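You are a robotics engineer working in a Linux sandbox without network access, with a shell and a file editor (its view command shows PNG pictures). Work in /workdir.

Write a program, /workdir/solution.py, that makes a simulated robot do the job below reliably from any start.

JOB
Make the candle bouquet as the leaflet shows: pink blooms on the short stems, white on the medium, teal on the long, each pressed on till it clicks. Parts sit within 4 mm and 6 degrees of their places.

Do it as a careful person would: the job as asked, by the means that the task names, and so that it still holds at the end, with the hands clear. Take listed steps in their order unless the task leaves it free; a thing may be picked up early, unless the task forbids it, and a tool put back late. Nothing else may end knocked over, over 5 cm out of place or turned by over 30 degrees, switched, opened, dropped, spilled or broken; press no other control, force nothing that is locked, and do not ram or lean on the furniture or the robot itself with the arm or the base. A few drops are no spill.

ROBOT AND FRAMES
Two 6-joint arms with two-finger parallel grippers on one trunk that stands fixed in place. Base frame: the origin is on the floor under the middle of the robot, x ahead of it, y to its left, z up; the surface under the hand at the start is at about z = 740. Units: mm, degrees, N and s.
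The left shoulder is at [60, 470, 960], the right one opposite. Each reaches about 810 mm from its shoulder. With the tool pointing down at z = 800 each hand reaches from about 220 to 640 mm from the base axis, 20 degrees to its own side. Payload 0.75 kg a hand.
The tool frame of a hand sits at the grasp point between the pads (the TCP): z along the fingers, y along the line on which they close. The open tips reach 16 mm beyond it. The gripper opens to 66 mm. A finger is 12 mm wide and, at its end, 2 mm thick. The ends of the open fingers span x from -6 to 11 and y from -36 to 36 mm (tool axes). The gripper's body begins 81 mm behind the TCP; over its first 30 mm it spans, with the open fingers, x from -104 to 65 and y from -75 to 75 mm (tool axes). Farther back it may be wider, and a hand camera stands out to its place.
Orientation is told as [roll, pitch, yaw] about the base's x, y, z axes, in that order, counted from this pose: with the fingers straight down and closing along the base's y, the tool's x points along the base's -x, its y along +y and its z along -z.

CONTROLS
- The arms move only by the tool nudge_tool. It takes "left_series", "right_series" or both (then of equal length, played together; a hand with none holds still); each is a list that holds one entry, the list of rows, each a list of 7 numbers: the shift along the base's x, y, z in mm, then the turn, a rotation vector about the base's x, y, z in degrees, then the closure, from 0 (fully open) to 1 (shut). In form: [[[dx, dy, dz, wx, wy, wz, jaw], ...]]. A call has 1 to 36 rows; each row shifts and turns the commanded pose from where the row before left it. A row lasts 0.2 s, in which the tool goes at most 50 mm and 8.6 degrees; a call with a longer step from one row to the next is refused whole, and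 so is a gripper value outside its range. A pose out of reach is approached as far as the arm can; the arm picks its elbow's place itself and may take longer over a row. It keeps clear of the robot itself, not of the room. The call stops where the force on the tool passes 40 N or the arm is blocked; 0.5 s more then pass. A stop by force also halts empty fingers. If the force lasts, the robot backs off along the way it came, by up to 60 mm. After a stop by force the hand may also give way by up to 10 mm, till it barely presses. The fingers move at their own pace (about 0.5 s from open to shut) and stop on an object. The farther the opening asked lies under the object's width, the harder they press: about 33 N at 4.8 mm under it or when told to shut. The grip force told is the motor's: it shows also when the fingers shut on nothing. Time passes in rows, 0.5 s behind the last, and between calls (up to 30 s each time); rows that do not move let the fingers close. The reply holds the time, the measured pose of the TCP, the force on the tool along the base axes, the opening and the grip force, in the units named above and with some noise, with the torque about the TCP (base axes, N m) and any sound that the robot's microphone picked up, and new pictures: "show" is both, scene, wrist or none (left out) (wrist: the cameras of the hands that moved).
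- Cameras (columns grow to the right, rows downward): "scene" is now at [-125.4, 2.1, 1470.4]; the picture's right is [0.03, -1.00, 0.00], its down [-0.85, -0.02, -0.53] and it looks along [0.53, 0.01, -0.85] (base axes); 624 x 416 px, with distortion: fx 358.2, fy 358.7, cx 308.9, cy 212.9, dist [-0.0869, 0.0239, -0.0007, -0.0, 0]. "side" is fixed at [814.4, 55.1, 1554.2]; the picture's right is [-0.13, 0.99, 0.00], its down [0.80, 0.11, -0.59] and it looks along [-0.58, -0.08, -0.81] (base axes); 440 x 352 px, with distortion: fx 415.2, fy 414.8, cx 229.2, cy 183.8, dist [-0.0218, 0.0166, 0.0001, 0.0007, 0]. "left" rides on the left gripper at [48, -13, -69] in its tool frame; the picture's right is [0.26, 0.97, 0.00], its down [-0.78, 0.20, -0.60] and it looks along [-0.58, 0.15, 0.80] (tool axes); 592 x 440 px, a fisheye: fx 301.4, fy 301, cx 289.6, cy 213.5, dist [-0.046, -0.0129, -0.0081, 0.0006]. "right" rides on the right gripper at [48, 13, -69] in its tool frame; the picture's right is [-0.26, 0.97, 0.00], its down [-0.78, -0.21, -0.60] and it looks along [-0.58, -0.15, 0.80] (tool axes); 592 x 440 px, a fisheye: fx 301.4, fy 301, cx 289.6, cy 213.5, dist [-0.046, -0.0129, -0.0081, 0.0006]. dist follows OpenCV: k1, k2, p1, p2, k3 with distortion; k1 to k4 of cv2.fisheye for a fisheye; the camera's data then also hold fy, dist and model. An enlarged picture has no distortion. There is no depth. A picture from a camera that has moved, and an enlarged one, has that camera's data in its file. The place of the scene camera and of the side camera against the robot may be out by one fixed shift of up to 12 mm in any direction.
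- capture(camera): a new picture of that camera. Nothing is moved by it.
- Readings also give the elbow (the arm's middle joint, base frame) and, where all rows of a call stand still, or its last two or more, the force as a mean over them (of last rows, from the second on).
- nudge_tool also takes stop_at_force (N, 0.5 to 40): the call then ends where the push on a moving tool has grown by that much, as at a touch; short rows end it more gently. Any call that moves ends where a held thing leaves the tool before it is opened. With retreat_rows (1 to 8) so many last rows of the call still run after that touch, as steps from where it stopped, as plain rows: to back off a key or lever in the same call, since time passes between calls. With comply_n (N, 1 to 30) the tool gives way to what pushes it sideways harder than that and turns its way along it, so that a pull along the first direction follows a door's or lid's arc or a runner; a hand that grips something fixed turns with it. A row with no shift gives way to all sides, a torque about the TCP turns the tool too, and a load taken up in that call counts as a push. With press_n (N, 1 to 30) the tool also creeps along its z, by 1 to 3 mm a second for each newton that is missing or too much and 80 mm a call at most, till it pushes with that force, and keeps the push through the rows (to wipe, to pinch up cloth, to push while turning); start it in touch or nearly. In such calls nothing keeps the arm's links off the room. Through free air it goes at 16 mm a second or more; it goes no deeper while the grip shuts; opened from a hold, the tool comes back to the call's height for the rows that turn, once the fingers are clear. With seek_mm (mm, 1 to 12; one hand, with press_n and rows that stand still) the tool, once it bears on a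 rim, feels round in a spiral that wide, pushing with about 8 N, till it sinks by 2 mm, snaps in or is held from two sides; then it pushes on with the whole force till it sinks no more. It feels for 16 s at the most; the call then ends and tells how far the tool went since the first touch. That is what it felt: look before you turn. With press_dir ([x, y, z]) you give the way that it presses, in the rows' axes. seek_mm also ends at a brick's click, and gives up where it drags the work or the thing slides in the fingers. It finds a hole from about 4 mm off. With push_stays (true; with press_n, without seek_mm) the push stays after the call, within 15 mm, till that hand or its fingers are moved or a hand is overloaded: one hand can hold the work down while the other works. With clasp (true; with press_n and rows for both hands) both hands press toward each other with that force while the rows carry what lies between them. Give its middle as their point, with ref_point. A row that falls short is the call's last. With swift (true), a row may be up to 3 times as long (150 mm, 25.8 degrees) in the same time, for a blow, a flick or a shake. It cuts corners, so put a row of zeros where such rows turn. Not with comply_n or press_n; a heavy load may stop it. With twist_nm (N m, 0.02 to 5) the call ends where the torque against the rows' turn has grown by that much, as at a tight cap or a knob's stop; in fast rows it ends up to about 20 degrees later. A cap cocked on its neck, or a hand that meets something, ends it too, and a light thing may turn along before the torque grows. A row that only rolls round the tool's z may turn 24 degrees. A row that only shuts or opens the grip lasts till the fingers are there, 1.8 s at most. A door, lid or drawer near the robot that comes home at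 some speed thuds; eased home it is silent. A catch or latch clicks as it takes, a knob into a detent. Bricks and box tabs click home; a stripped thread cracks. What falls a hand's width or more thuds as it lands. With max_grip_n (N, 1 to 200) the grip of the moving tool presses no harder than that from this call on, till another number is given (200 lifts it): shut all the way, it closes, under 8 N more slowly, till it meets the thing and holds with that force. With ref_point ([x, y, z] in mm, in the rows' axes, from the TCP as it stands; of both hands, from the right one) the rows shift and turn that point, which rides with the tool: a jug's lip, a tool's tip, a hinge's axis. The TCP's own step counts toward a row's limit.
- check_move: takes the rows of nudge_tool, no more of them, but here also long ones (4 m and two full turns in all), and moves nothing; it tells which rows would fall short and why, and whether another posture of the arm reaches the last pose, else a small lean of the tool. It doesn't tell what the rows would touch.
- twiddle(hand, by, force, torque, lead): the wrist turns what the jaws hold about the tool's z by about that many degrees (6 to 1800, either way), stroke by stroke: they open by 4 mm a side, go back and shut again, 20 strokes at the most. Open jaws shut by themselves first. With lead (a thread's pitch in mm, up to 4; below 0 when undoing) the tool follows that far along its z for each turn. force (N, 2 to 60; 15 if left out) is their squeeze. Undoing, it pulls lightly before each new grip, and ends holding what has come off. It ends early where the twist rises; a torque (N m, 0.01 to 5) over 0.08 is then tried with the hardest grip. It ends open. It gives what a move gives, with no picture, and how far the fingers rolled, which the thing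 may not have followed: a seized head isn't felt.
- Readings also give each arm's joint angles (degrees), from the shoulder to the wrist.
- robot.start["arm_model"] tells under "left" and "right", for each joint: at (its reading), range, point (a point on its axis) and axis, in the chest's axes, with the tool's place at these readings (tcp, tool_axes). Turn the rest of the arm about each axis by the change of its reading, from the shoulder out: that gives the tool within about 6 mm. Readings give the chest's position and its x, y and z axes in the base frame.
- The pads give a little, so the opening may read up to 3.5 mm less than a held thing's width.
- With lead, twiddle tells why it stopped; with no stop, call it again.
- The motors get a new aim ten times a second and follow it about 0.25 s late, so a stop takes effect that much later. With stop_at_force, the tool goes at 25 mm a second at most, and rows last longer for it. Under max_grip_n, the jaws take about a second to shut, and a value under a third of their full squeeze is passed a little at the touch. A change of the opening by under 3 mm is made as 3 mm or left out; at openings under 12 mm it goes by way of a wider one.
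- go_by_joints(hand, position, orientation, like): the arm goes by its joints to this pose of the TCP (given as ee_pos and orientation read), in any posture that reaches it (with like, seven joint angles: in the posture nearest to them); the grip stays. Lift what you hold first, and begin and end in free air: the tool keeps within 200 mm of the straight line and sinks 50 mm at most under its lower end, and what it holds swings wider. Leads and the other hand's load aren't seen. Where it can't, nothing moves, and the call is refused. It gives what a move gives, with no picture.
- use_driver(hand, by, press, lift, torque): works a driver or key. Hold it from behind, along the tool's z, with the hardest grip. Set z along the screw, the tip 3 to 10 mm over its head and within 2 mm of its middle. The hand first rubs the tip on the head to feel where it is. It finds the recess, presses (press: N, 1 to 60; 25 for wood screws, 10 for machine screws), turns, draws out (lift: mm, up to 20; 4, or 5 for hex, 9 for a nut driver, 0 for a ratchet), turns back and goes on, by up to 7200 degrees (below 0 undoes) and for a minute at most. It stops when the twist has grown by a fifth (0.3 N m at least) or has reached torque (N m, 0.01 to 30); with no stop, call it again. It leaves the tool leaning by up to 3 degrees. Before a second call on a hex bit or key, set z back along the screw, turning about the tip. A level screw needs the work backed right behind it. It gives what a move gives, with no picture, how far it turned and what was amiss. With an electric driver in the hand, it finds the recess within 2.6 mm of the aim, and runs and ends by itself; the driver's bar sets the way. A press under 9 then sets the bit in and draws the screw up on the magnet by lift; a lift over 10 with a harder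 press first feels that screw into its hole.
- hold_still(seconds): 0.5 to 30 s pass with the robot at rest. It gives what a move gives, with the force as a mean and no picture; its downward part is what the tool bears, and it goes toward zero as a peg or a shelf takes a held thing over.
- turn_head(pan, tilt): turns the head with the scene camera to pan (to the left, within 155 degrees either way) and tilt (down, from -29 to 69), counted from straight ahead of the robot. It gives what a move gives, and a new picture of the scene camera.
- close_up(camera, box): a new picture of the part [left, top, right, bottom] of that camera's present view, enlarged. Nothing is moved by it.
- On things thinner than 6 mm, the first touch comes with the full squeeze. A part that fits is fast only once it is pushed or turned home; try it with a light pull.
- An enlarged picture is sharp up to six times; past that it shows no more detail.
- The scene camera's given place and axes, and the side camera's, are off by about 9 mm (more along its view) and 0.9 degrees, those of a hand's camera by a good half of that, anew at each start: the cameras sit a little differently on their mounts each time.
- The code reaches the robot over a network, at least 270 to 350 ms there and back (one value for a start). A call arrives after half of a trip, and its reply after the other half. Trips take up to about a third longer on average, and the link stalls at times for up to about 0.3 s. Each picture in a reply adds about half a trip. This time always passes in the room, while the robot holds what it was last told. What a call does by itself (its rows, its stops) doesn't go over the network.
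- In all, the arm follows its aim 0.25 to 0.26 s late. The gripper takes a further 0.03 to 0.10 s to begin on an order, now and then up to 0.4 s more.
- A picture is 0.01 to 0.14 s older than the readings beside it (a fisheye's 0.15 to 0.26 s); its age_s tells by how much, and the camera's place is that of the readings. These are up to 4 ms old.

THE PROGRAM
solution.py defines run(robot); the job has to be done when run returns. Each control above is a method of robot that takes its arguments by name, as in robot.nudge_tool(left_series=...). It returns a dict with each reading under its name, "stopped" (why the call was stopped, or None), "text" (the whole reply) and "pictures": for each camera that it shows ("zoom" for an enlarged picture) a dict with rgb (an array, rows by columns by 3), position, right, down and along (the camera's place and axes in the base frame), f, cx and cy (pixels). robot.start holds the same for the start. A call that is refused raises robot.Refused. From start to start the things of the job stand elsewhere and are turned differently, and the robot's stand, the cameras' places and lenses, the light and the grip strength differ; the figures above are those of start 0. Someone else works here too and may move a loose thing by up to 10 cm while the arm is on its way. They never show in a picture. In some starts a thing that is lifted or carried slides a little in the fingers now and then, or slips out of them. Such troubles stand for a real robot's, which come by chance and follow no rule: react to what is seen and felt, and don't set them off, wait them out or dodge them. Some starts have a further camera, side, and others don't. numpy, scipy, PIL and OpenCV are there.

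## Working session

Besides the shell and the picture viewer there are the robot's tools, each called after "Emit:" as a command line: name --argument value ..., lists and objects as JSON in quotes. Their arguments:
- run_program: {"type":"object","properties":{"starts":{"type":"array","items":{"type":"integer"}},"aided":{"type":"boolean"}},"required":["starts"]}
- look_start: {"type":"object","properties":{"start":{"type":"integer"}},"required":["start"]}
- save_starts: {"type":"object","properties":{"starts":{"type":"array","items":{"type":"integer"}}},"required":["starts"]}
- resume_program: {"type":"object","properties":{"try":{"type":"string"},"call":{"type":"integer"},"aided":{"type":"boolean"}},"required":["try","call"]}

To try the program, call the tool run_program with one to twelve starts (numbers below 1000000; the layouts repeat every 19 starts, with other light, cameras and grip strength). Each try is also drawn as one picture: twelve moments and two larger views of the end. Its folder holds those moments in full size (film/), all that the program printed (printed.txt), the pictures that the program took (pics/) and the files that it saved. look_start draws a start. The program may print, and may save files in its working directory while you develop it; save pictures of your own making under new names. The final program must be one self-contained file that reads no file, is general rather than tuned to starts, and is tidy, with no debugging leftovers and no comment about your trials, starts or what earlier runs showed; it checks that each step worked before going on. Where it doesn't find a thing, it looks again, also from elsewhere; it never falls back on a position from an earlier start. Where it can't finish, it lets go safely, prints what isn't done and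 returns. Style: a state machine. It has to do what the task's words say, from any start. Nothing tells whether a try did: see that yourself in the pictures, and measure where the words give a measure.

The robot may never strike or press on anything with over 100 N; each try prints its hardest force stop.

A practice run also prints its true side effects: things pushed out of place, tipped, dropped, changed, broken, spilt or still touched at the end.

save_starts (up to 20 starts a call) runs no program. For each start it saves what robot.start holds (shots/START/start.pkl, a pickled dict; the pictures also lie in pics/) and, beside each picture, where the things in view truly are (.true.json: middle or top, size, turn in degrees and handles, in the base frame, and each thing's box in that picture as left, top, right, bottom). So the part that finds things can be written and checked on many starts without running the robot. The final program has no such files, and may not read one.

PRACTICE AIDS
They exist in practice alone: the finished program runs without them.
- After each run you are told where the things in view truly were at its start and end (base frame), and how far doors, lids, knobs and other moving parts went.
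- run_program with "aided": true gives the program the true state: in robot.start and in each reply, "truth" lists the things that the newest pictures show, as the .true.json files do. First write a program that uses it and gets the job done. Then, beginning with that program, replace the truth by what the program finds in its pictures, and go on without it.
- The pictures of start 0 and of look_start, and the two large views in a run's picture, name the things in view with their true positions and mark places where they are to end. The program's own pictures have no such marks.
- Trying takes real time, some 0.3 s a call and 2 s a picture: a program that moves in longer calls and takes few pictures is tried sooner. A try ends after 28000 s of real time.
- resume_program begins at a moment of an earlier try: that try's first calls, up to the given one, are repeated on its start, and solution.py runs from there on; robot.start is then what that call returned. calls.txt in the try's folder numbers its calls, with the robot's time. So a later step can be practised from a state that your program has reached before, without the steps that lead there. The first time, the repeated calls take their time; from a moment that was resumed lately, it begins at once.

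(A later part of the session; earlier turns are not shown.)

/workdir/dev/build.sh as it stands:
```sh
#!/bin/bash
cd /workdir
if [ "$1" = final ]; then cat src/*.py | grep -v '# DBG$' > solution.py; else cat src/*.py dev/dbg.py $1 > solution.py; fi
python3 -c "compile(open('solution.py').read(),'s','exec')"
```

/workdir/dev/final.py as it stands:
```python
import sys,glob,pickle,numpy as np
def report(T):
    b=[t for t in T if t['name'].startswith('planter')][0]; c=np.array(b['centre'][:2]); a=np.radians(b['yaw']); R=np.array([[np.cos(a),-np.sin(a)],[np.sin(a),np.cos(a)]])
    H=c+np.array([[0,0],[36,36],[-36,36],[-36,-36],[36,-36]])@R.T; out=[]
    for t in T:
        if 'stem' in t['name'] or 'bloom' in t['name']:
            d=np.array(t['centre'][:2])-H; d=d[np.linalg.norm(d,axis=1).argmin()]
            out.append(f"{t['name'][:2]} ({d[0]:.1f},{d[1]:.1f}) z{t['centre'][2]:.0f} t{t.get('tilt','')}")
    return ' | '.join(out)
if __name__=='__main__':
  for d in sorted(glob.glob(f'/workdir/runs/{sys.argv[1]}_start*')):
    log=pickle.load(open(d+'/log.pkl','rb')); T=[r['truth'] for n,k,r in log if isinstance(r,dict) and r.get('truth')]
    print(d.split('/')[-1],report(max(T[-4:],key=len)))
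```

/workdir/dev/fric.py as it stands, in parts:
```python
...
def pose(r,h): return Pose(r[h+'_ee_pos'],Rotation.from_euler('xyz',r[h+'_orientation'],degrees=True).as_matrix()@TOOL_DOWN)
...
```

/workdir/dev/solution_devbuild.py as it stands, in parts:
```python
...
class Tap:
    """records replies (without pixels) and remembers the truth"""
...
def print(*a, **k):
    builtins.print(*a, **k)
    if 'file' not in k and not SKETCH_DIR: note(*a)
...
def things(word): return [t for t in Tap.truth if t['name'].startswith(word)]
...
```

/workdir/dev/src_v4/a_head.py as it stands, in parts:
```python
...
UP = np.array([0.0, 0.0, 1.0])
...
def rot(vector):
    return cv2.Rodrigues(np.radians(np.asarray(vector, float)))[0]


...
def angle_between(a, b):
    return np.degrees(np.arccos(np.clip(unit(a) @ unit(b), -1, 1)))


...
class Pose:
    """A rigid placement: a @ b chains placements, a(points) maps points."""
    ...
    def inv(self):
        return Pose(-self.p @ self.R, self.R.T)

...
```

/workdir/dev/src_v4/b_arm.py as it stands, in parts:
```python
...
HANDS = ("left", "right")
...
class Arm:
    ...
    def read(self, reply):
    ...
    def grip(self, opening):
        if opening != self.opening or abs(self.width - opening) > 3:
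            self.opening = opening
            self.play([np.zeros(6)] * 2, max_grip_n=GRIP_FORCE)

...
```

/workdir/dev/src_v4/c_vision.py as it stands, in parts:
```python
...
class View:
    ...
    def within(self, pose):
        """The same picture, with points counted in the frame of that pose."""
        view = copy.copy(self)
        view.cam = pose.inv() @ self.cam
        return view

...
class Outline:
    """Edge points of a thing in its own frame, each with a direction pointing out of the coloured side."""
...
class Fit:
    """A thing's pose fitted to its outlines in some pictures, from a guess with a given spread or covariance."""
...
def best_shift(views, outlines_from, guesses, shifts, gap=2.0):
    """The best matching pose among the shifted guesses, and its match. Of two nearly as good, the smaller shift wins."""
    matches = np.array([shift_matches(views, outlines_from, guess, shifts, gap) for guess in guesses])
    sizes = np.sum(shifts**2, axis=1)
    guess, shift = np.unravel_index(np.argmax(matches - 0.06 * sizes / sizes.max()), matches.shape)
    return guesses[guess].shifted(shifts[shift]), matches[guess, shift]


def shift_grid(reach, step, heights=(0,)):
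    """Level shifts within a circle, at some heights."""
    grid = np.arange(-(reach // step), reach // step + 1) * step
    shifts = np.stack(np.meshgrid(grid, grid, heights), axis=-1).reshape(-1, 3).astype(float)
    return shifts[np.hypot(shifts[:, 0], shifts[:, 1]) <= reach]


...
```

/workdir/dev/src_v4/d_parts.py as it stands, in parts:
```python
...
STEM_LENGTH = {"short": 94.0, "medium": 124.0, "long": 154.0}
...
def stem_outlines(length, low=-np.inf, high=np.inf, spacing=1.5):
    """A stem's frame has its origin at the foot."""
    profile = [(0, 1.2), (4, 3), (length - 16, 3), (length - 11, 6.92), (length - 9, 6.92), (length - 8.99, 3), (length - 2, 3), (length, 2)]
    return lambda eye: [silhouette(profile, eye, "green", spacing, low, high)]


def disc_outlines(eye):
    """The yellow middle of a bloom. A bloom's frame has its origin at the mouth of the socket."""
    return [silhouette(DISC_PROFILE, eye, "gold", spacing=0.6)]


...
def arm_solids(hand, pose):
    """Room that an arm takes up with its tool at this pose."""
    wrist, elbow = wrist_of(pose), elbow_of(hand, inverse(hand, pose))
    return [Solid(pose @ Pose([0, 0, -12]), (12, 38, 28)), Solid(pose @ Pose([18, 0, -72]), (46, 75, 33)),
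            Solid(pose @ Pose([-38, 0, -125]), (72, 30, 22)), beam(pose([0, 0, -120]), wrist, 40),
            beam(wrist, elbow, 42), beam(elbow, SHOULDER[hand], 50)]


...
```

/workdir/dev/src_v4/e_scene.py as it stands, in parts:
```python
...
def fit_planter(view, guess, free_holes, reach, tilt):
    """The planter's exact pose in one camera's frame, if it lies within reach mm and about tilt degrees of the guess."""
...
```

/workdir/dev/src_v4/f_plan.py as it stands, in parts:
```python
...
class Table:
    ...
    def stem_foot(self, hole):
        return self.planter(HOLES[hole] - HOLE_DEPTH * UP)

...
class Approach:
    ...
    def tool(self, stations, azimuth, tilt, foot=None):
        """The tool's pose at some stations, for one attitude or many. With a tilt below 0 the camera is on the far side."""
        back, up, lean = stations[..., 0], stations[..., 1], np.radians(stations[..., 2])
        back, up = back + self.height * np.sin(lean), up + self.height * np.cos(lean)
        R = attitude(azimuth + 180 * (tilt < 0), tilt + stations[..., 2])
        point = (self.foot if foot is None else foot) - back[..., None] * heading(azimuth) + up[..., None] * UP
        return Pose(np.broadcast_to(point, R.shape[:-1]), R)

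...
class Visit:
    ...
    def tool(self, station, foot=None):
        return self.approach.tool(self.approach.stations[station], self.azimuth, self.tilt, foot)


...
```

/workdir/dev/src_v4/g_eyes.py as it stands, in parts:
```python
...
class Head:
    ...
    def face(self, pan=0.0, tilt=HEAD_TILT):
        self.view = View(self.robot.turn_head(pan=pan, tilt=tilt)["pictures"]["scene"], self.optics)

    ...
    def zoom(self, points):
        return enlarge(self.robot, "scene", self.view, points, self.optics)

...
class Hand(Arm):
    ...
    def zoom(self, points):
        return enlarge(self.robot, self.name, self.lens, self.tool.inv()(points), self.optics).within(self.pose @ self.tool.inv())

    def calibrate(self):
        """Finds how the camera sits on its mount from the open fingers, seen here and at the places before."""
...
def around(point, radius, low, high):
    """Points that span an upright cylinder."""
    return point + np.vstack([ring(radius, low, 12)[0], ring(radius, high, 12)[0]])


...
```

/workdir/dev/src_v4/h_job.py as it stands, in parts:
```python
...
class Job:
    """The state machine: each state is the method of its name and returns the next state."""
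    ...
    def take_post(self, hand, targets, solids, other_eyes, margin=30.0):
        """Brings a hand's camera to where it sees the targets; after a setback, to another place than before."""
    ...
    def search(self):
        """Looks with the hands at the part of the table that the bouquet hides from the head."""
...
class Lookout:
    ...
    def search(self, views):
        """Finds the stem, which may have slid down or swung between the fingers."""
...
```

```bash
cd /workdir && for r in 013 014 015 021 022; do python3 dev/final.py $r 2>/dev/null | awk '{printf "%s ", $1; n=split($0,a,"|"); print a[n], "|", a[5]}'; done | sort -t'(' -k2 | python3 -c "
import sys,re,math
rows=[]
for l in sys.stdin:
    m=re.search(r'te \(([-\d.]+),([-\d.]+)\)',l)
    if m: rows.append((math.hypot(float(m[1]),float(m[2])),l.strip()))
for r in sorted(rows)[-8:]: print(round(r[0],2),r[1])
"; tail -5 runs/021_start15/calls.txt | cut -c1-150; cat src/c_vision.py
```

```text
3.61 022_start16  te (-3.0,2.0) z918 t1 |  lo (-2.0,1.0) z837 t1
4.0 015_start3  te (-4.0,0.0) z918 t2 |  lo (-2.0,0.0) z837 t2
4.0 021_start12  te (-4.0,0.0) z918 t1 |  lo (-2.0,0.0) z837 t1
4.12 021_start18  te (-1.0,-4.0) z918 t1 |  lo (0.0,-2.0) z837 t1
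4.24 015_start7  te (-3.0,-3.0) z918 t2 |  lo (-1.0,-2.0) z837 t2
142.43 015_start12  te (84.3,-114.8) z753 t0 |  lo (60.8,182.3) z822 t1
144.38 013_start2  te (-91.6,-111.6) z753 t0 |  lo (60.6,186.6) z822 t1
284.15 013_start5  te (-142.9,-245.6) z753 t0 |  lo (51.9,108.6) z822 t1
404 717.4 s close_up
405 718.0 s close_up
406 718.4 s close_up
407 720.1 s capture
408 720.6 s close_up
# ---------------------------------------------------------------- pictures and outline fitting


class Optics:
    """What is learnt of a camera: how it sits on its mount, and the gains that take away its colour cast."""

    def __init__(self):
        self.mount, self.gains = Pose(), np.ones(3, np.float32)

    def balance(self, view, white_points):
        pixels = view.project(white_points)
        colours = view.sample(view.rgb, pixels)[view.shows(pixels)]
        colours = colours[(colours / self.gains).max(axis=1) < 250]
        if len(colours) >= 4:
            self.gains = np.clip(self.gains * np.median(colours[:, 1:2] / np.maximum(colours, 1), axis=0), 0.85, 1.15).astype(np.float32)


class View:
    """A picture with its camera. Points are in the frame of that camera's readings."""

    def __init__(self, picture, optics):
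        self.picture = picture
        self.cam = Pose(picture["position"], np.array([picture["right"], picture["down"], picture["along"]]).T) @ optics.mount
        self.rgb = cv2.GaussianBlur(np.asarray(picture["rgb"], np.float32) * optics.gains, (0, 0), 0.7)
        self.size = np.array(self.rgb.shape[1::-1])
        self.focal = np.array([picture["f"], picture.get("fy", picture["f"])])
        self.centre = np.array([picture["cx"], picture["cy"]])
        self.fisheye = picture.get("model") == "fisheye"
        self.dist = np.array(picture.get("dist", np.zeros(5)), float)
        self.hsv, self.tints = cv2.split(cv2.cvtColor(self.rgb, cv2.COLOR_RGB2HSV)), {}

    def within(self, pose):
        """The same picture, with points counted in the frame of that pose."""
        view = copy.copy(self)
        view.cam = pose.inv() @ self.cam
        return view

    def bend(self, v):
        """The lens's stretch at angle v (fisheye) or at radius v."""
        k = self.dist[:4] if self.fisheye else [self.dist[0], self.dist[1], self.dist[4]]
        return 1 + sum(c * v ** (2 * i + 2) for i, c in enumerate(k))

    def project(self, points):
        X = (np.asarray(points, float) - self.cam.p) @ self.cam.R
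        r = np.hypot(X[..., 0], X[..., 1]) + 1e-9
        v = np.minimum(np.arctan2(r, X[..., 2]), 1.3) if self.fisheye else np.minimum(r / np.maximum(X[..., 2], 1e-3), 5.0)
        return X[..., :2] * (v * self.bend(v) / r)[..., None] * self.focal + self.centre

    def rays(self, pixels):
        xy = (np.asarray(pixels, float) - self.centre) / self.focal
        v = d = np.linalg.norm(xy, axis=-1, keepdims=True) + 1e-9
        for _ in range(15):
            v = d / self.bend(v)
        angle = v if self.fisheye else np.arctan(v)
        return np.concatenate([xy / d * np.sin(angle), np.cos(angle)], axis=-1) @ self.cam.R.T

    def on_level(self, pixels, z):
        rays = self.rays(pixels)
        return self.cam.p + rays * ((z - self.cam.p[2]) / np.minimum(rays[..., 2:], -1e-3))

    def shows(self, pixels, margin=2):
        inside = np.all((pixels >= margin) & (pixels < self.size - 1 - margin), axis=-1)
        return inside & (np.linalg.norm(pixels - self.centre, axis=-1) < 0.96 * self.focal[0]) if self.fisheye else inside

    def sample(self, image, pixels):
        where = [pixels[..., 1], pixels[..., 0]]
        if image.ndim == 2:
            return map_coordinates(image, where, order=1, mode="nearest")
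        return np.stack([map_coordinates(image[..., c], where, order=1, mode="nearest") for c in range(3)], axis=-1)

    def tint(self, name):
        """How well each pixel matches a colour, from 0 to 1."""
        if name not in self.tints:
            hue, saturation, value = self.hsv
            if name == "any":
                match = np.ones_like(hue)
            elif name == "dark":
                match = ramp(value, 110, 70) * ramp(value * saturation, 35, 22)
            elif name == "white":
                match = ramp(saturation, 0.36, 0.26) * ramp(value, 45, 75)
            else:
                middle, spread, least = HUES[name]
                match = ramp(np.abs(wrap(hue - middle)), spread + 5, spread - 5) * ramp(saturation, 0.75 * least, 1.25 * least)
                match *= ramp(value * saturation, 3, 8)
            self.tints[name] = match.astype(np.float32)
        return self.tints[name]

    def tint_at(self, name, points):
        pixels = self.project(points)
        return self.sample(self.tint(name), pixels) * self.shows(pixels, 0)


HUES = {"green": (104, 46, 0.12), "teal": (183, 22, 0.35), "pink": (340, 22, 0.25), "yellow": (47, 13, 0.50), "gold": (45, 25, 0.48)}


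def ramp(x, zero, one):
    return np.clip((x - zero) / (one - zero), 0, 1)


class Outline:
    """Edge points of a thing in its own frame, each with a direction pointing out of the coloured side."""

    def __init__(self, points, outward, inside, outside=None, step=0):
        self.points, self.outward = np.asarray(points, float), np.broadcast_to(outward, np.shape(points))
        self.inside, self.outside, self.step = inside, outside, step


def straight_edge(a, b, count, outward, eye, *colours, **options):
    points = np.linspace(a, b, count)
    across = unit(np.cross(np.subtract(b, a), points - eye))
    return Outline(points, across * np.sign(across @ np.asarray(outward, float))[:, None], *colours, **options)


def ring(radius, z, count):
    angles = np.arange(count) * 2 * np.pi / count
    radial = np.c_[np.cos(angles), np.sin(angles), np.zeros(count)]
    return radius * radial + z * UP, radial


def silhouette(profile, eye, colour, spacing=1.5, low=-np.inf, high=np.inf):
    """The outline, seen from eye, of a solid turned about z; profile lists (z, radius) upward."""
    profile = np.asarray(profile, float)
    points, tangents = [], []
    for (z0, r0), (z1, r1) in zip(profile, profile[1:]):
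        count = max(1, int(np.hypot(z1 - z0, r1 - r0) / spacing))
        z = z0 + (np.arange(count) + 0.5) / count * (z1 - z0)
        slope = (r1 - r0) / max(z1 - z0, 1e-6)
        r = r0 + slope * (z - z0)
        cosine = (r + slope * (eye[2] - z)) / np.hypot(eye[0], eye[1])
        for side in (-1, 1):
            angle = np.arctan2(eye[1], eye[0]) + side * np.arccos(np.clip(cosine, -1, 1))
            radial = np.c_[np.cos(angle), np.sin(angle), 0 * z]
            points.append((radial * r[:, None] + z[:, None] * UP)[np.abs(cosine) < 1])
            tangents.append((radial * slope + UP)[np.abs(cosine) < 1])
    for z, r in profile:
        rim, radial = ring(r, z, max(16, int(2 * np.pi * r / min(spacing, 1.0))))
        points.append(rim)
        tangents.append(np.cross(UP, radial))
    points, tangents = np.vstack(points), np.vstack(tangents)
    sight = unit(points - eye)
    across = unit(np.cross(tangents, sight))
    depth = np.linspace(-1, 1, 161) ** 3 * 3 * profile[:, 1].max()

    def blocked(through):
        probe = through[:, None] + sight[:, None] * depth[None, :, None]
        solid = np.interp(probe[..., 2], profile[:, 0], profile[:, 1], left=-1, right=-1)
        return (np.hypot(probe[..., 0], probe[..., 1]) < solid).any(axis=1)

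    ahead, behind = blocked(points + 0.06 * across), blocked(points - 0.25 * across)
    behind_near, ahead_far = blocked(points - 0.06 * across), blocked(points + 0.25 * across)
    sign = (behind & ~ahead).astype(float) - (ahead_far & ~behind_near)
    keep = (sign != 0) & (points[:, 2] >= low) & (points[:, 2] <= high)
    return Outline(points[keep], (across * sign[:, None])[keep], colour)


def image_normals(view, pose, outline):
    points = pose(outline.points)
    pixels = view.project(points)
    outward = outline.outward @ pose.R.T
    along = view.project(points + 0.1 * unit(np.cross(outward, points - view.cam.p))) - pixels
    normals = unit(along[:, ::-1] * [1, -1])
    scale = np.sum((view.project(points + 0.1 * outward) - pixels) * normals, axis=1) / 0.1
    return pixels, normals * np.sign(scale)[:, None], np.maximum(np.abs(scale), 1e-3)


def edge_match(view, outline, inner, outer):
    """How much the colours at these pixels look like the two sides of the outline."""
    match = view.sample(view.tint(outline.inside), inner)
    if outline.outside:
        return match * view.sample(view.tint(outline.outside), outer)
    return match * (1 - view.sample(view.tint(outline.inside), outer))


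def find_edges(view, pose, outline, reach):
    """Searches across the outline for its edge, up to reach mm. Gives pixels, normals, px per mm and found flags."""
    pixels, normals, scale = image_normals(view, pose, outline)
    half = float(np.clip(reach * np.median(scale), 2.0, 60.0))
    offsets = np.arange(-half - 1, half + 1.01, 0.5)
    line = pixels[:, None] + offsets[None, :, None] * normals[:, None]
    rgb = view.sample(view.rgb, line)
    change = rgb[:, 2:] - rgb[:, :-2]
    slope = np.linalg.norm(change, axis=-1)
    if outline.step:
        slope = slope * (outline.step * change.sum(axis=-1) > 0)
    gap = (np.maximum(2.2, 0.45 * scale)[:, None] * normals)[:, None]
    match = edge_match(view, outline, line[:, 1:-1] - gap, line[:, 1:-1] + gap)
    peak = (slope[:, 1:-1] >= slope[:, :-2]) & (slope[:, 1:-1] > slope[:, 2:])
    strength = slope[:, 1:-1] / (np.linalg.norm(rgb[:, 2:-2], axis=-1) + 40)
    score = peak * match[:, 1:-1] * np.minimum(strength, 0.2) ** 0.7 * (strength > 0.012) * (1 - 0.4 * (offsets[2:-2] / half) ** 2)
    best, rows = score.argmax(axis=1) + 1, np.arange(len(pixels))
    a, b, c = slope[rows, best - 1], slope[rows, best], slope[rows, best + 1]
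    offset = offsets[best + 1] + 0.25 * np.clip((c - a) / np.maximum(2 * b - a - c, 1e-6), -1, 1)
    edges = pixels + offset[:, None] * normals
    shown = view.shows(pixels, 3)
    return edges, normals, scale, shown & view.shows(edges, 3) & (score.max(axis=1) > 0) & (match[rows, best] > 0.3), shown


class Fit:
    """A thing's pose fitted to its outlines in some pictures, from a guess with a given spread or covariance."""

    def __init__(self, views, outlines_from, guess, spread, reaches):
        self.pose = guess
        self.covariance = np.diag(np.square(spread)) if np.ndim(spread) == 1 else spread
        self.count, self.share = 0, 0.0
        prior = np.linalg.inv(self.covariance)
        for reach in reaches:
            residuals, jacobians, noises, shown_count = [], [], [], 0
            for view in views:
                for outline in outlines_from(self.pose.inv()(view.cam.p)):
                    if not len(outline.points):
                        continue
                    edges, normals, scale, found, shown = find_edges(view, self.pose, outline, reach)
                    shown_count += shown.sum()
                    points, edges, normals, scale = outline.points[found], edges[found], normals[found], scale[found]

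                    def misfit(x):
                        return np.sum((view.project(self.pose.nudged(x)(points)) - edges) * normals, axis=1) / scale

                    residuals.append(misfit(np.zeros(6)))
                    jacobians.append(np.array([(misfit(0.05 * e) - residuals[-1]) / 0.05 for e in np.eye(6)]).T)
                    noises.append(np.hypot(0.35 / scale, 0.06))
            if sum(len(r) for r in residuals) < 6:
                self.count, self.share = 0, 0.0
                return
            r, J, noise = np.concatenate(residuals), np.vstack(jacobians), np.concatenate(noises)
            drift, x = self.pose.minus(guess), np.zeros(6)
            for width in reach * np.array([0.6, 0.4, 0.3, 0.2, 0.15, 0.12, 0.1, 0.1]):
                sigma = np.maximum(noise, width)
                weight = 0.25 / sigma**2 / (1 + ((r + J @ x) / (1.5 * sigma)) ** 2) ** 2
                information = J.T @ (J * weight[:, None]) + prior
                x = -np.linalg.solve(information, J.T @ (weight * r) + prior @ drift)
            self.pose, self.covariance = self.pose.nudged(x), np.linalg.inv(information)
            self.count = int(np.sum(np.abs(r + J @ x) < 3 * noise))
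            self.share = self.count / max(shown_count, 1)


def shift_matches(views, outlines_from, guess, shifts, gap):
    """How well the outlines match the pictures' colours, from 0 to 1, for each shift of the guess; gap is the tolerance in mm."""
    total, count = np.zeros(len(shifts)), 0
    for view in views:
        for outline in outlines_from(guess.inv()(view.cam.p)):
            if outline.step or not len(outline.points):
                continue
            pixels, normals, scale = image_normals(view, guess, outline)
            count += view.shows(pixels).sum()
            pixels, aside = view.project(guess(outline.points)[None] + shifts[:, None]), normals * np.maximum(gap * scale, 2.0)[:, None]
            total += np.sum(edge_match(view, outline, pixels - aside, pixels + aside) * view.shows(pixels), axis=1)
    return total / max(count, 1)


def best_shift(views, outlines_from, guesses, shifts, gap=2.0):
    """The best matching pose among the shifted guesses, and its match. Of two nearly as good, the smaller shift wins."""
    matches = np.array([shift_matches(views, outlines_from, guess, shifts, gap) for guess in guesses])
    sizes = np.sum(shifts**2, axis=1)
    guess, shift = np.unravel_index(np.argmax(matches - 0.06 * sizes / sizes.max()), matches.shape)
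    return guesses[guess].shifted(shifts[shift]), matches[guess, shift]


def shift_grid(reach, step, heights=(0,)):
    """Level shifts within a circle, at some heights."""
    grid = np.arange(-(reach // step), reach // step + 1) * step
    shifts = np.stack(np.meshgrid(grid, grid, heights), axis=-1).reshape(-1, 3).astype(float)
    return shifts[np.hypot(shifts[:, 0], shifts[:, 1]) <= reach]


def shifts_across(view, point, reach, step, depths=(0,)):
    """A grid of shifts across the line of sight to a point, at some depths along it."""
    return shift_grid(reach, step, depths) @ turn_onto(view.cam.R[:, 2], point - view.cam.p).dot(view.cam.R).T


def enlarge(robot, camera, view, points, optics, margin=8.0):
    """A close-up of the part of a camera's view that holds these points."""
    pixels = np.clip(view.project(points), 0, view.size - 1)
    shape = np.ones(2) if view.fisheye else view.size / view.size[0]
    half = shape * np.clip(np.max((np.ptp(pixels, axis=0) / 2 + margin) / shape), view.size[0] / 12, np.min(view.size / shape) / 2)
    middle = np.clip((pixels.min(axis=0) + pixels.max(axis=0)) / 2, half, view.size - half)
    box = np.round(np.r_[middle - half, middle + half]).astype(int)
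    return View(robot.close_up(camera=camera, box=box.tolist())["pictures"]["zoom"], optics)


def stitch(views, optics):
    """One picture made of close-ups of the same camera."""
    focal = min(view.focal[0] for view in views)
    low = np.min([-view.centre * focal / view.focal for view in views], axis=0)
    size = (np.max([(view.size - view.centre) * focal / view.focal for view in views], axis=0) - low).astype(int)
    canvas = np.zeros((size[1], size[0], 3), np.uint8)
    for view in views:
        scale = focal / view.focal
        cv2.warpAffine(np.ascontiguousarray(view.picture["rgb"], np.uint8), np.c_[np.diag(scale), -view.centre * scale - low],
                       canvas.shape[1::-1], canvas, cv2.INTER_LINEAR, cv2.BORDER_TRANSPARENT)
    return View(dict(views[0].picture, rgb=canvas, f=focal, fy=focal, cx=-low[0], cy=-low[1]), optics)
```

```bash
cd /workdir && cat > dev/e10.py <<'EOF'


def _run(robot):
    job = Job(robot); table = job.table
    job.head.face()
    b = things('planter')[0]
    guess = Pose([*b['centre'][:2], 800], rot([0, 0, b['yaw']]))
    table.planter = guess
    for h in range(5):
        foot = table.stem_foot(h)
        s = min([t for t in Tap.truth if 'stem' in t['name']], key=lambda t: np.linalg.norm(t['centre'][:2] - foot[:2]))
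        table.planted[h] = s['name'].split()[0]; table.crowned.add(h)
    print(table.planted)
    l = things('bouquet leaflet')
    if l: table.leaflet = Pose([l[0]['centre'][0] - 95, l[0]['centre'][1], 740], rot([0, 0, l[0]['yaw'] + 90]))
    eyes = []
    for hand in job.hands.values():
        solids = table.solids() + [s for o in job.hands.values() if o is not hand for s in arm_solids(o.name, o.pose)]
        job.take_post(hand, guess.p + np.outer([20, 50, 80, 110], UP), solids, eyes, margin=45.0)
        hand.grip(66.0); hand.calibrate()
        eyes = [hand.tool(hand.lens.cam.p)]
    for rep in range(3):
        views = []
        for cam in [job.head, *job.hands.values()]:
            view = cam.zoom(np.vstack([around(guess.p, 85, -45, 0), around(guess.p, 25, 0, 150)]))
            seen = fit_planter(view, guess, [], 45, 3.0)
            if seen: views.append(view.within(seen @ guess.inv()))
        out = []
        for h in range(5):
            L = STEM_LENGTH[table.planted[h]]
            def both(eye, L=L):
                o = stem_outlines(L, 42, L - 30)(eye)
                for x in disc_outlines(eye - (L - 9) * UP): o.append(Outline(x.points + (L - 9) * UP, x.outward, x.inside))
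                return o
            g = Pose(table.stem_foot(h))
            cands = [Pose(g.p - 19 * (rot([a, c, 0]) @ UP - UP), rot([a, c, 0])) for a in np.arange(-2, 2.1, .5) for c in np.arange(-2, 2.1, .5)]
            g, m = best_shift(views, both, cands, shift_grid(0.5, 0.5, (-1, 0, 1)), gap=1.0)
            fit = Fit(views, both, g, [1, 1, 1, 1, 1, 1], [2, 1.5, 1, 1, 0.8])
            off = fit.pose([0, 0, L + 4]) - table.stem_foot(h)
            out.append(f"{table.planted[h][:2]} ({off[0]:.1f},{off[1]:.1f}) r{np.hypot(*off[:2]):.2f} t{angle_between(fit.pose.R[:, 2], UP):.2f} n{fit.count}")
        print(len(views), round(Tap.t), ' | '.join(out))
        robot.hold_still(seconds=30)
EOF
dev/build.sh dev/e10.py; for r in 015_start7 021_start18 021_start12 015_start3; do echo $r; tail -1 runs/$r/calls.txt; done; grep -h "inspect\|== INSPECT" runs/015_start7/notes.txt | head -3
```

```text
015_start7
418 723.4 s close_up
021_start18
447 806.8 s close_up
021_start12
423 758.6 s close_up
015_start3
456 783.6 s close_up
[417 720s] == INSPECT
[418 720s] inspect 0 teal 0.97
[418 720s] inspect 1 pink 0.97
```

Emit:
resume_program --try "015_start7" --call 418 --aided true

```text
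start 7: the program ran to its end; ended at 724 s after 0 calls; force stops 0; side effects: none; picture: runs/023_start7/film.png
truly, at the start (base frame, mm): planter block middle [455.0, 58.0, 770.0], turned 6.0 degrees; short stem middle [360.0, 210.0, 792.0], turned -90.0 degrees; short stem middle [405.0, 210.0, 792.0], turned -90.0 degrees; medium stem middle [449.0, 210.0, 807.0], turned -90.0 degrees; medium stem middle [496.0, 211.0, 807.0], turned -90.0 degrees; long stem middle [542.0, 209.0, 822.0], turned -90.0 degrees; pink bloom candle middle [293.0, -184.0, 753.0], turned -55.0 degrees; pink bloom candle middle [508.0, -75.0, 753.0], turned 13.0 degrees; white bloom candle middle [434.0, -159.0, 753.0], turned 110.0 degrees; white bloom candle middle [355.0, -269.0, 753.0], turned 65.0 degrees; teal bloom candle middle [483.0, -267.0, 753.0], turned -134.0 degrees; bouquet leaflet middle [742.0, 29.0, 873.0], turned -86.0 degrees
truly, at the end (base frame, mm): planter block middle [455.0, 59.0, 770.0], turned 5.0 degrees; short stem middle [487.0, 98.0, 807.0], turned -67.0 degrees; short stem middle [422.0, 19.0, 807.0], turned -76.0 degrees; medium stem middle [414.0, 91.0, 822.0], turned -100.0 degrees; medium stem middle [493.0, 26.0, 822.0], turned -99.0 degrees; long stem middle [454.0, 57.0, 837.0], turned -85.0 degrees; pink bloom candle middle [485.0, 99.0, 858.0], turned -40.0 degrees; pink bloom candle middle [423.0, 17.0, 858.0], turned 51.0 degrees; white bloom candle middle [491.0, 26.0, 888.0], turned 154.0 degrees; white bloom candle middle [413.0, 90.0, 888.0], turned 116.0 degrees; teal bloom candle middle [452.0, 56.0, 918.0], turned -73.0 degrees
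Traceback (most recent call last):
  File "solution.py", line 1909, in run
    try: _run(tap)
         ~~~~^^^^^
  File "solution.py", line 1917, in _run
    job = Job(robot); table = job.table
  File "solution.py", line 1358, in __init__
    self.hands = {name: Hand(robot, name) for name in HANDS}
                        ~~~~^^^^^^^^^^^^^
  File "solution.py", line 1154, in __init__
    self.lens = View(robot.start["pictures"][name], Optics()).within(self.pose)
                     ~~~~~~~~~~~~~~~~~~~~~~~^^^^^^
KeyError: 'left'
Traceback (most recent call last):
  File "solution.py", line 1909, in run
    try: _run(tap)
         ~~~~^^^^^
  File "solution.py", line 1917, in _run
    job = Job(robot); table = job.table
  File "solution.py", line 1358, in __init__
    self.hands = {name: Hand(robot, name) for name in HANDS}
                        ~~~~^^^^^^^^^^^^^
  File "solution.py", line 1154, in __init__
    self.lens = View(robot.start["pictures"][name], Optics()).within(self.pose)
                     ~~~~~~~~~~~~~~~~~~~~~~~^^^^^^
KeyError: 'left'

cpu 0 calls 0 time 723.4
```

Emit:
resume_program --try "021_start18" --call 447 --aided true

```text
start 18: the program ran to its end; ended at 807 s after 0 calls; force stops 0; side effects: none; picture: runs/024_start18/film.png
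truly, at the start (base frame, mm): planter block middle [449.0, 43.0, 770.0], turned 159.0 degrees; short stem middle [310.0, 160.0, 792.0], turned -90.0 degrees; short stem middle [355.0, 160.0, 792.0], turned -90.0 degrees; medium stem middle [399.0, 160.0, 807.0], turned -90.0 degrees; medium stem middle [445.0, 161.0, 807.0], turned -90.0 degrees; long stem middle [492.0, 159.0, 822.0], turned -90.0 degrees; pink bloom candle middle [271.0, 49.0, 753.0], turned 70.0 degrees; pink bloom candle middle [439.0, -317.0, 753.0], turned 119.0 degrees; white bloom candle middle [268.0, -51.0, 753.0], turned -11.0 degrees; white bloom candle middle [292.0, -250.0, 753.0], turned 85.0 degrees; teal bloom candle middle [321.0, -149.0, 753.0], turned 96.0 degrees; bouquet leaflet middle [655.0, 5.0, 873.0], turned -89.0 degrees
truly, at the end (base frame, mm): planter block middle [449.0, 43.0, 770.0], turned 159.0 degrees; short stem middle [470.0, -4.0, 807.0], turned -65.0 degrees; short stem middle [428.0, 88.0, 807.0], turned -63.0 degrees; medium stem middle [404.0, 22.0, 822.0], turned -165.0 degrees; medium stem middle [494.0, 64.0, 822.0], turned -74.0 degrees; long stem middle [449.0, 41.0, 837.0], turned -98.0 degrees; pink bloom candle middle [469.0, -5.0, 858.0], turned 22.0 degrees; pink bloom candle middle [427.0, 87.0, 858.0], turned -174.0 degrees; white bloom candle middle [492.0, 64.0, 888.0], turned 45.0 degrees; white bloom candle middle [405.0, 23.0, 888.0], turned 3.0 degrees; teal bloom candle middle [448.0, 39.0, 918.0], turned 111.0 degrees
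Traceback (most recent call last):
  File "solution.py", line 1909, in run
    try: _run(tap)
         ~~~~^^^^^
  File "solution.py", line 1917, in _run
    job = Job(robot); table = job.table
  File "solution.py", line 1358, in __init__
    self.hands = {name: Hand(robot, name) for name in HANDS}
                        ~~~~^^^^^^^^^^^^^
  File "solution.py", line 1154, in __init__
    self.lens = View(robot.start["pictures"][name], Optics()).within(self.pose)
                     ~~~~~~~~~~~~~~~~~~~~~~~^^^^^^
KeyError: 'left'
Traceback (most recent call last):
  File "solution.py", line 1909, in run
    try: _run(tap)
         ~~~~^^^^^
  File "solution.py", line 1917, in _run
    job = Job(robot); table = job.table
  File "solution.py", line 1358, in __init__
    self.hands = {name: Hand(robot, name) for name in HANDS}
                        ~~~~^^^^^^^^^^^^^
  File "solution.py", line 1154, in __init__
    self.lens = View(robot.start["pictures"][name], Optics()).within(self.pose)
                     ~~~~~~~~~~~~~~~~~~~~~~~^^^^^^
KeyError: 'left'

cpu 0 calls 0 time 806.8
```

```bash
cd /workdir && python3 - <<'EOF'
s=open('dev/e10.py').read()
s=s.replace("    job = Job(robot); table","    st = robot.hold_still(seconds=0.5)\n    robot.start = dict(st, pictures={n: robot.capture(camera=n)['pictures'][n] for n in HANDS})\n    job = Job(robot); table")
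open('dev/e10.py','w').write(s)
EOF
dev/build.sh dev/e10.py
```

```text
(no output)
```

Emit:
resume_program --try "021_start18" --call 447 --aided true

```text
start 18: the program ran to its end; ended at 948 s after 20 calls; force stops 0; side effects: none; picture: runs/025_start18/film.png
truly, at the start (base frame, mm): planter block middle [449.0, 43.0, 770.0], turned 159.0 degrees; short stem middle [310.0, 160.0, 792.0], turned -90.0 degrees; short stem middle [355.0, 160.0, 792.0], turned -90.0 degrees; medium stem middle [399.0, 160.0, 807.0], turned -90.0 degrees; medium stem middle [445.0, 161.0, 807.0], turned -90.0 degrees; long stem middle [492.0, 159.0, 822.0], turned -90.0 degrees; pink bloom candle middle [271.0, 49.0, 753.0], turned 70.0 degrees; pink bloom candle middle [439.0, -317.0, 753.0], turned 119.0 degrees; white bloom candle middle [268.0, -51.0, 753.0], turned -11.0 degrees; white bloom candle middle [292.0, -250.0, 753.0], turned 85.0 degrees; teal bloom candle middle [321.0, -149.0, 753.0], turned 96.0 degrees; bouquet leaflet middle [655.0, 5.0, 873.0], turned -89.0 degrees
truly, at the end (base frame, mm): planter block middle [449.0, 43.0, 770.0], turned 159.0 degrees; short stem middle [470.0, -4.0, 807.0], turned -65.0 degrees; short stem middle [428.0, 88.0, 807.0], turned -63.0 degrees; medium stem middle [404.0, 22.0, 822.0], turned -165.0 degrees; medium stem middle [494.0, 64.0, 822.0], turned -74.0 degrees; long stem middle [449.0, 41.0, 837.0], turned -98.0 degrees; pink bloom candle middle [469.0, -5.0, 858.0], turned 22.0 degrees; pink bloom candle middle [427.0, 87.0, 858.0], turned -174.0 degrees; white bloom candle middle [492.0, 64.0, 888.0], turned 45.0 degrees; white bloom candle middle [405.0, 23.0, 888.0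], turned 3.0 degrees; teal bloom candle middle [448.0, 39.0, 918.0], turned 111.0 degrees; bouquet leaflet middle [655.0, 5.0, 873.0], turned -89.0 degrees
{0: 'long', 1: 'medium', 2: 'short', 3: 'medium', 4: 'short'}
2 823 lo (-0.6,-2.7) r2.74 t0.53 n276 | me (2.9,1.3) r3.21 t2.23 n204 | sh (-1.9,-3.5) r3.99 t2.06 n128 | me (-3.2,-0.1) r3.17 t1.89 n195 | sh (-0.6,-1.0) r1.19 t0.54 n204
2 865 lo (-0.6,-2.6) r2.70 t0.40 n275 | me (2.6,1.0) r2.82 t2.03 n173 | sh (-1.9,-3.8) r4.25 t1.92 n128 | me (-3.1,-0.2) r3.14 t1.94 n195 | sh (-0.5,-0.9) r1.06 t0.37 n203
2 907 lo (-0.6,-2.7) r2.74 t0.58 n275 | me (2.9,1.4) r3.19 t2.13 n207 | sh (-1.9,-3.4) r3.86 t2.00 n129 | me (-3.2,-0.1) r3.18 t1.93 n196 | sh (-0.6,-1.0) r1.20 t0.55 n202
cpu 28 calls 20 time 947.8
```

```bash
cd /workdir && cat >> dev/leans.py <<'EOF'
print()
for n,v in rows.items():
    v=np.array(v); r=np.hypot(v[:,0],v[:,1])
    for t in (1,2):
        s=v[:,2]==t
        print(n,'tilt',t,s.sum(),'mean r %.2f +- %.2f'%(np.sqrt(max((r[s]**2).mean()-2*0.43**2,0)),r[s].std()/np.sqrt(s.sum())), np.round(np.sort(r[s]),1) if s.sum()<10 else '')
EOF
python3 dev/leans.py | tail -13
```

```text
short stem tilt 1 13 mean r 0.83 +- 0.10 
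short stem tilt 2 47 mean r 0.81 +- 0.05 
medium stem tilt 1 27 mean r 1.05 +- 0.11 
medium stem tilt 2 32 mean r 1.19 +- 0.07 
long stem tilt 1 22 mean r 1.24 +- 0.11 
long stem tilt 2 6 mean r 1.62 +- 0.22 [1.  1.  1.4 2.  2.2 2.2]
pink bloom candle tilt 1 11 mean r 1.94 +- 0.13 
pink bloom candle tilt 2 49 mean r 2.32 +- 0.07 
white bloom candle tilt 1 26 mean r 2.73 +- 0.13 
white bloom candle tilt 2 32 mean r 3.05 +- 0.09 
teal bloom candle tilt 1 22 mean r 2.99 +- 0.15 
teal bloom candle tilt 2 6 mean r 3.46 +- 0.21 [2.8 3.  3.2 3.6 4.  4.2]
```

Emit:
look_start --start 7

```text
time_s: 0.0
left_ee_pos: [374.8, 181.2, 997.2]
left_orientation: [0.6, 0.7, -0.2]
left_force: [0.3, -0.5, 0.2]
left_torque: [0.0, 0.01, 0.01]
left_grip_width: 66.0
left_gripper_force: 0.1
left_joint angles: [42.5, 14.6, 0.0, 82.8, 0.1, 83.6, 42.2]
left_elbow: [158.1, 380.1, 1235.0]
right_ee_pos: [324.1, -139.3, 1027.0]
right_orientation: [-0.8, 0.5, 0.3]
right_force: [0.0, 0.3, -0.7]
right_torque: [0.07, -0.03, -0.03]
right_grip_width: 66.0
right_gripper_force: 0.0
right_joint angles: [51.4, 13.3, 0.0, 78.9, 0.0, 88.7, 51.1]
right_elbow: [139.0, -370.9, 1237.8]
chest position: [0.1, -0.1, 960.1]
chest axes: [[1.0, 0.0, 0.0], [0.0, 1.0, 0.0], [0.0, 0.0, 1.0]]
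head pan, tilt: [-13.4, 44.5]
pictures: runs/026_start7/pics/000_scene.png, runs/026_start7/pics/000_right.png, runs/026_start7/pics/000_left.png, runs/026_start7/pics/000_side.png
```

View /workdir/runs/026_start7/pics/000_scene.png

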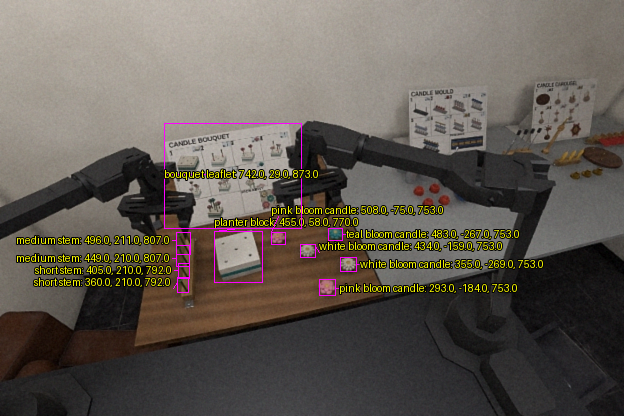

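View /workdir/runs/022_start32/film.png

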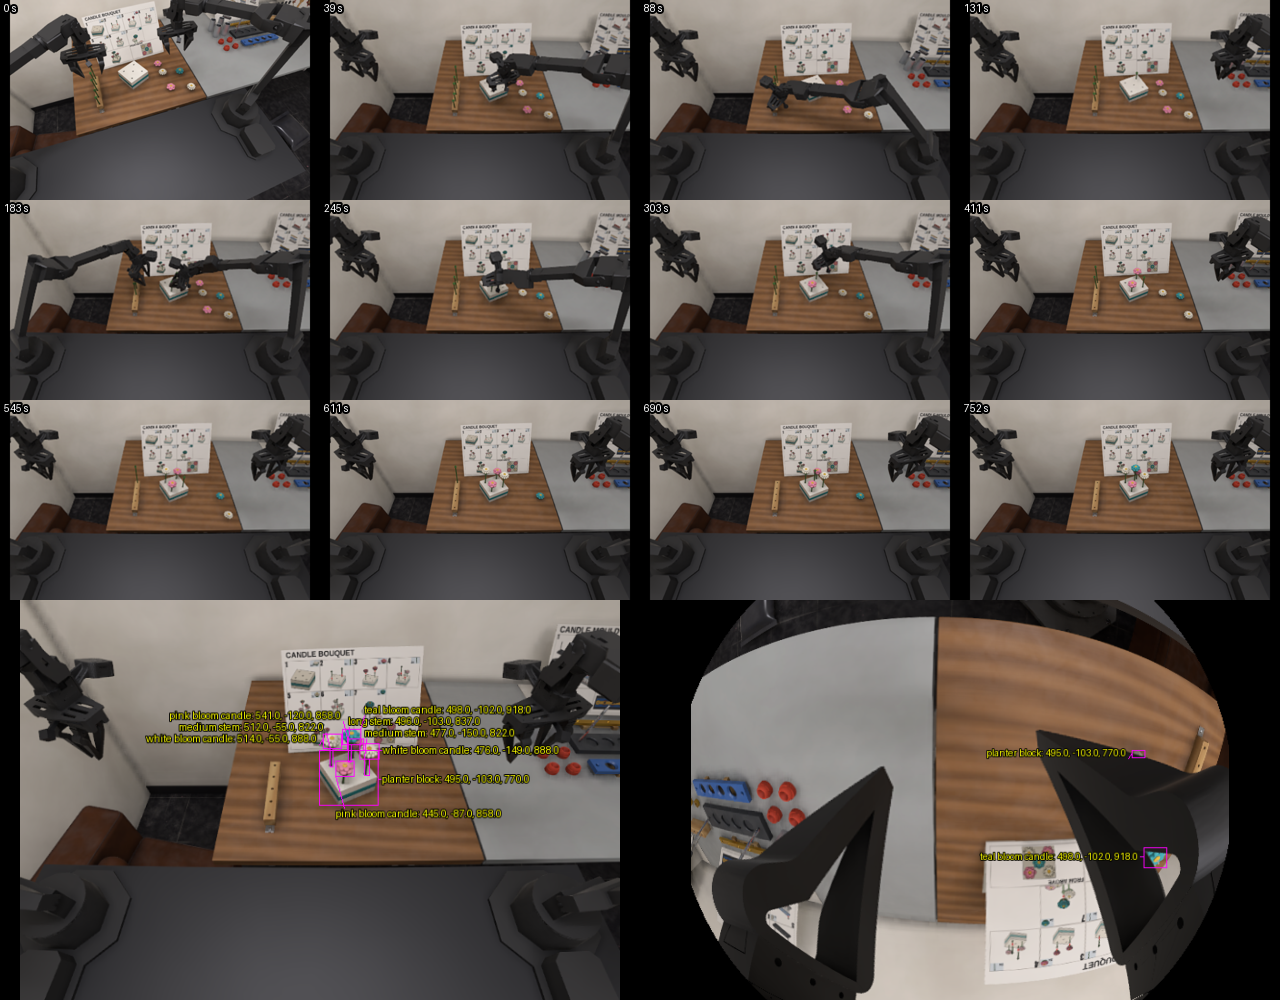

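```bash
cd /workdir && cat dev/slides.py; for r in runs/022_start*; do echo $r; grep "held change" $r/notes.txt | cut -c1-90; done; grep -n "^\[2[45][0-9] " runs/022_start35/notes.txt | cut -c1-190 | head -40
```

```text
"""slides.py RUNPREFIX: true place of the held part in the tool frame during each hold; prints jumps"""
import sys,glob,pickle,numpy as np
from scipy.spatial.transform import Rotation
np.set_printoptions(precision=1,suppress=True)
for d in sorted(glob.glob(f'/workdir/runs/{sys.argv[1]}_start*'),key=lambda d:int(d.split('start')[-1])):
    try: L=pickle.load(open(d+'/log.pkl','rb'))
    except Exception: continue
    out=[]
    for h in ('left','right'):
        prev=None
        for i,(n,kw,r) in enumerate(L):
            if isinstance(r,str) or h+'_ee_pos' not in r or not r.get('truth'): continue
            if r[h+'_gripper_force']<5: prev=None; continue
            R=Rotation.from_euler('xyz',r[h+'_orientation'],degrees=True).as_matrix()@np.diag([-1,1,-1.]); p=np.array(r[h+'_ee_pos'])
            word='bloom' if r[h+'_grip_width']>20 else 'stem'
            c=[(R.T@(np.array(t['centre'])-p),t) for t in r['truth'] if word in t['name']]
            if not c: continue
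            v,t=min(c,key=lambda x:np.linalg.norm(x[0]))
            if np.linalg.norm(v)>60: continue
            if prev is not None:
                moved=np.linalg.norm(p-prev[1]); j=np.linalg.norm(v-prev[0])
                if j>3+0.025*moved or abs(r[h+'_grip_width']-prev[2])>0.9: out.append(f"   call {i} {h} {t['name'][:12]} jump {v-prev[0]} moved {moved:.0f} tilt {prev[3]}->{t['tilt']} width {prev[2]}->{r[h+'_grip_width']}")
            prev=(v,p,r[h+'_grip_width'],t['tilt'])
    print(d.split('/')[-1]); 
    for o in out: print(o)
runs/022_start16
[126 263s] held change [-0.95  0.57  0.37 -0.53 -0.91  0.44]
[165 334s] held change [-0.52  0.39  1.25 -0.31  1.18  0.26]
[302 563s] held change [ 0.62  0.25 -0.93 -1.13  0.05  0.95]
[338 625s] held change [ 0.13  0.02  0.04  0.1   0.83 -0.06]
[421 759s] held change [ 4.75 -0.09 -4.87  0.63  4.17 -0.41]
runs/022_start18
[127 252s] held change [-2.1   0.3   2.33 -0.14 -2.23  0.12]
[166 318s] held change [-0.63 -0.16  0.97 -0.1   0.14  0.07]
[288 525s] held change [-0.54  0.25  0.78 -0.11  0.15  0.08]
[329 591s] held change [-0.9   0.09  1.13 -1.32 -0.2   0.92]
[414 729s] held change [-0.89  0.26  0.83 -0.36 -0.13  0.3 ]
runs/022_start31
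[132 266s] held change [-1.28  0.76  1.17 -0.96 -5.46  0.87]
[170 336s] held change [ 0.42  0.52  0.25 -1.38  2.5   1.15]
[296 561s] held change [-0.17  0.77  1.9   0.14 -0.86 -0.12]
[334 626s] held change [-1.32  1.18  1.69  0.44 -0.73 -0.37]
[418 765s] held change [ 4.48  0.94 -4.27 -1.34  3.04  0.87]
runs/022_start32
[122 237s] held change [-0.02 -0.09  0.33 -0.63  1.63  0.55]
[159 299s] held change [-2.26 -0.29  0.74  0.06 -0.34 -0.04]
[285 514s] held change [ 3.64 -0.05 -5.04  0.3   1.57 -0.26]
[324 576s] held change [ 0.15 -0.31  0.15  0.99  1.76 -0.68]
[407 717s] held change [-0.23 -0.11 -0.01  0.35  1.64 -0.3 ]
runs/022_start33
[117 247s] held change [ 0.47 -0.69  0.24  0.22  0.53 -0.16]
[155 313s] held change [-0.   -1.26  1.33  0.3  -1.2  -0.22]
[276 527s] held change [-0.16 -0.74  0.57 -0.12 -0.35  0.09]
[315 591s] held change [-0.37 -0.44  0.54  0.22 -0.62 -0.14]
[396 723s] held change [-0.3  -0.79  0.29  0.22 -0.53 -0.18]
runs/022_start34
[122 244s] held change [ 0.03  0.34  0.01  0.02  0.62 -0.01]
[164 314s] held change [-1.92  0.26  1.23 -0.29 -0.54  0.31]
[291 526s] held change [-1.54  0.06  1.26  0.3  -1.35 -0.25]
[326 583s] held change [-3.11  0.49  0.54 -0.75 -0.46  0.5 ]
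[412 724s] held change [-0.94  0.2   0.95 -0.4  -0.17  0.26]
runs/022_start35
[135 284s] held change [-0.38  0.03  0.26 -0.21 -0.71  0.18]
[172 350s] held change [-0.01  0.67  0.71  0.01  0.44 -0.01]
[302 580s] held change [-0.52 -0.11  1.05 -0.75  0.15  0.64]
[347 656s] held change [-0.24 -0.09  0.65  0.41  0.43 -0.24]
[432 802s] held change [ 5.81 -0.95 -6.88  3.73  3.53 -2.43]
runs/022_start36
[115 234s] held change [-0.08 -0.01  1.71 -0.27 -1.68  0.19]
[162 320s] held change [-1.35  1.15  0.63 -0.3  -0.4   0.11]
[293 546s] held change [-1.8   0.1   0.58  0.04 -0.34 -0.03]
[331 609s] held change [-1.    0.46  0.71 -0.95  0.12  0.78]
[415 755s] held change [ 0.38 -0.27 -0.66 -1.25  2.08  1.06]
249:[240 476s] stem [-2.92  6.13  3.39  0.63  0.5   0.  ] 137 0.94 [0.57 1.31 0.27 0.64 0.28 1.  ]
250:[240 476s] station 1 seen [461.63  66.07 749.51] planned [442.7  62.  745. ] miss [  6.23 -18.83 -46.19   0.6    0.4   -0.25] trim [-2.32  5.4  -0.68]
251:[243 481s] stem [ 1.46 -2.06  0.33  0.25 -0.23  0.  ] 140 0.98 [0.6  1.28 0.1  0.66 0.31 1.  ]
252:[243 481s] station 2 seen [462.95  63.42 750.85] planned [442.7  62.  745. ] miss [ 11.45 -26.58 -11.05   0.27  -0.33  -0.09] trim [-2.09  5.23 -0.85]
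253:[247 487s] stem [-2.14  2.21 -0.08  0.75  0.67  0.  ] 144 0.95 [0.52 1.12 0.05 0.6  0.28 1.  ]
254:[247 487s] station 2 seen [461.2   63.9  751.85] planned [442.7  62.  745. ] miss [-3.    0.3   0.55  0.63  0.62 -0.01] trim [-2.41  4.31 -0.59]
255:[250 491s] stem [-0.07 -0.26 -0.21 -0.09 -0.04  0.  ] 135 0.92 [0.61 1.21 0.06 0.64 0.33 1.  ]
256:[250 491s] station 2 seen [461.07  63.79 751.64] planned [442.7  62.  745. ] miss [ 0.37 -0.01 -0.36 -0.07 -0.17  0.13] trim [-2.41  4.4  -0.6 ]
257:[251 494s] width 5.0
258:[252 496s] == PLANT
259:[257 509s] planter [-0.02  0.02 -0.11 -0.01  0.01  0.02] 166 0.92
260:[258 509s] planter [ 1.02  1.06 -3.63 -1.94  0.4  -1.83] 142 0.85
261:[258 509s] stem [ 0.24 -1.    0.33 -0.64  2.3  -0.03] 209 0.98 [0.14 0.09 0.23 0.12 0.25 1.  ]
262:[258 509s] drift [-16.09   0.02  -7.93] share 0.98 trim [-0.61  3.72 -1.96]
263:[258 509s]    stem error [ 0.22  0.89 -0.14] tilt 10.82 11
264:[258 509s] miss 70.0 [-21.34  -1.6   25.96] 10.82
```

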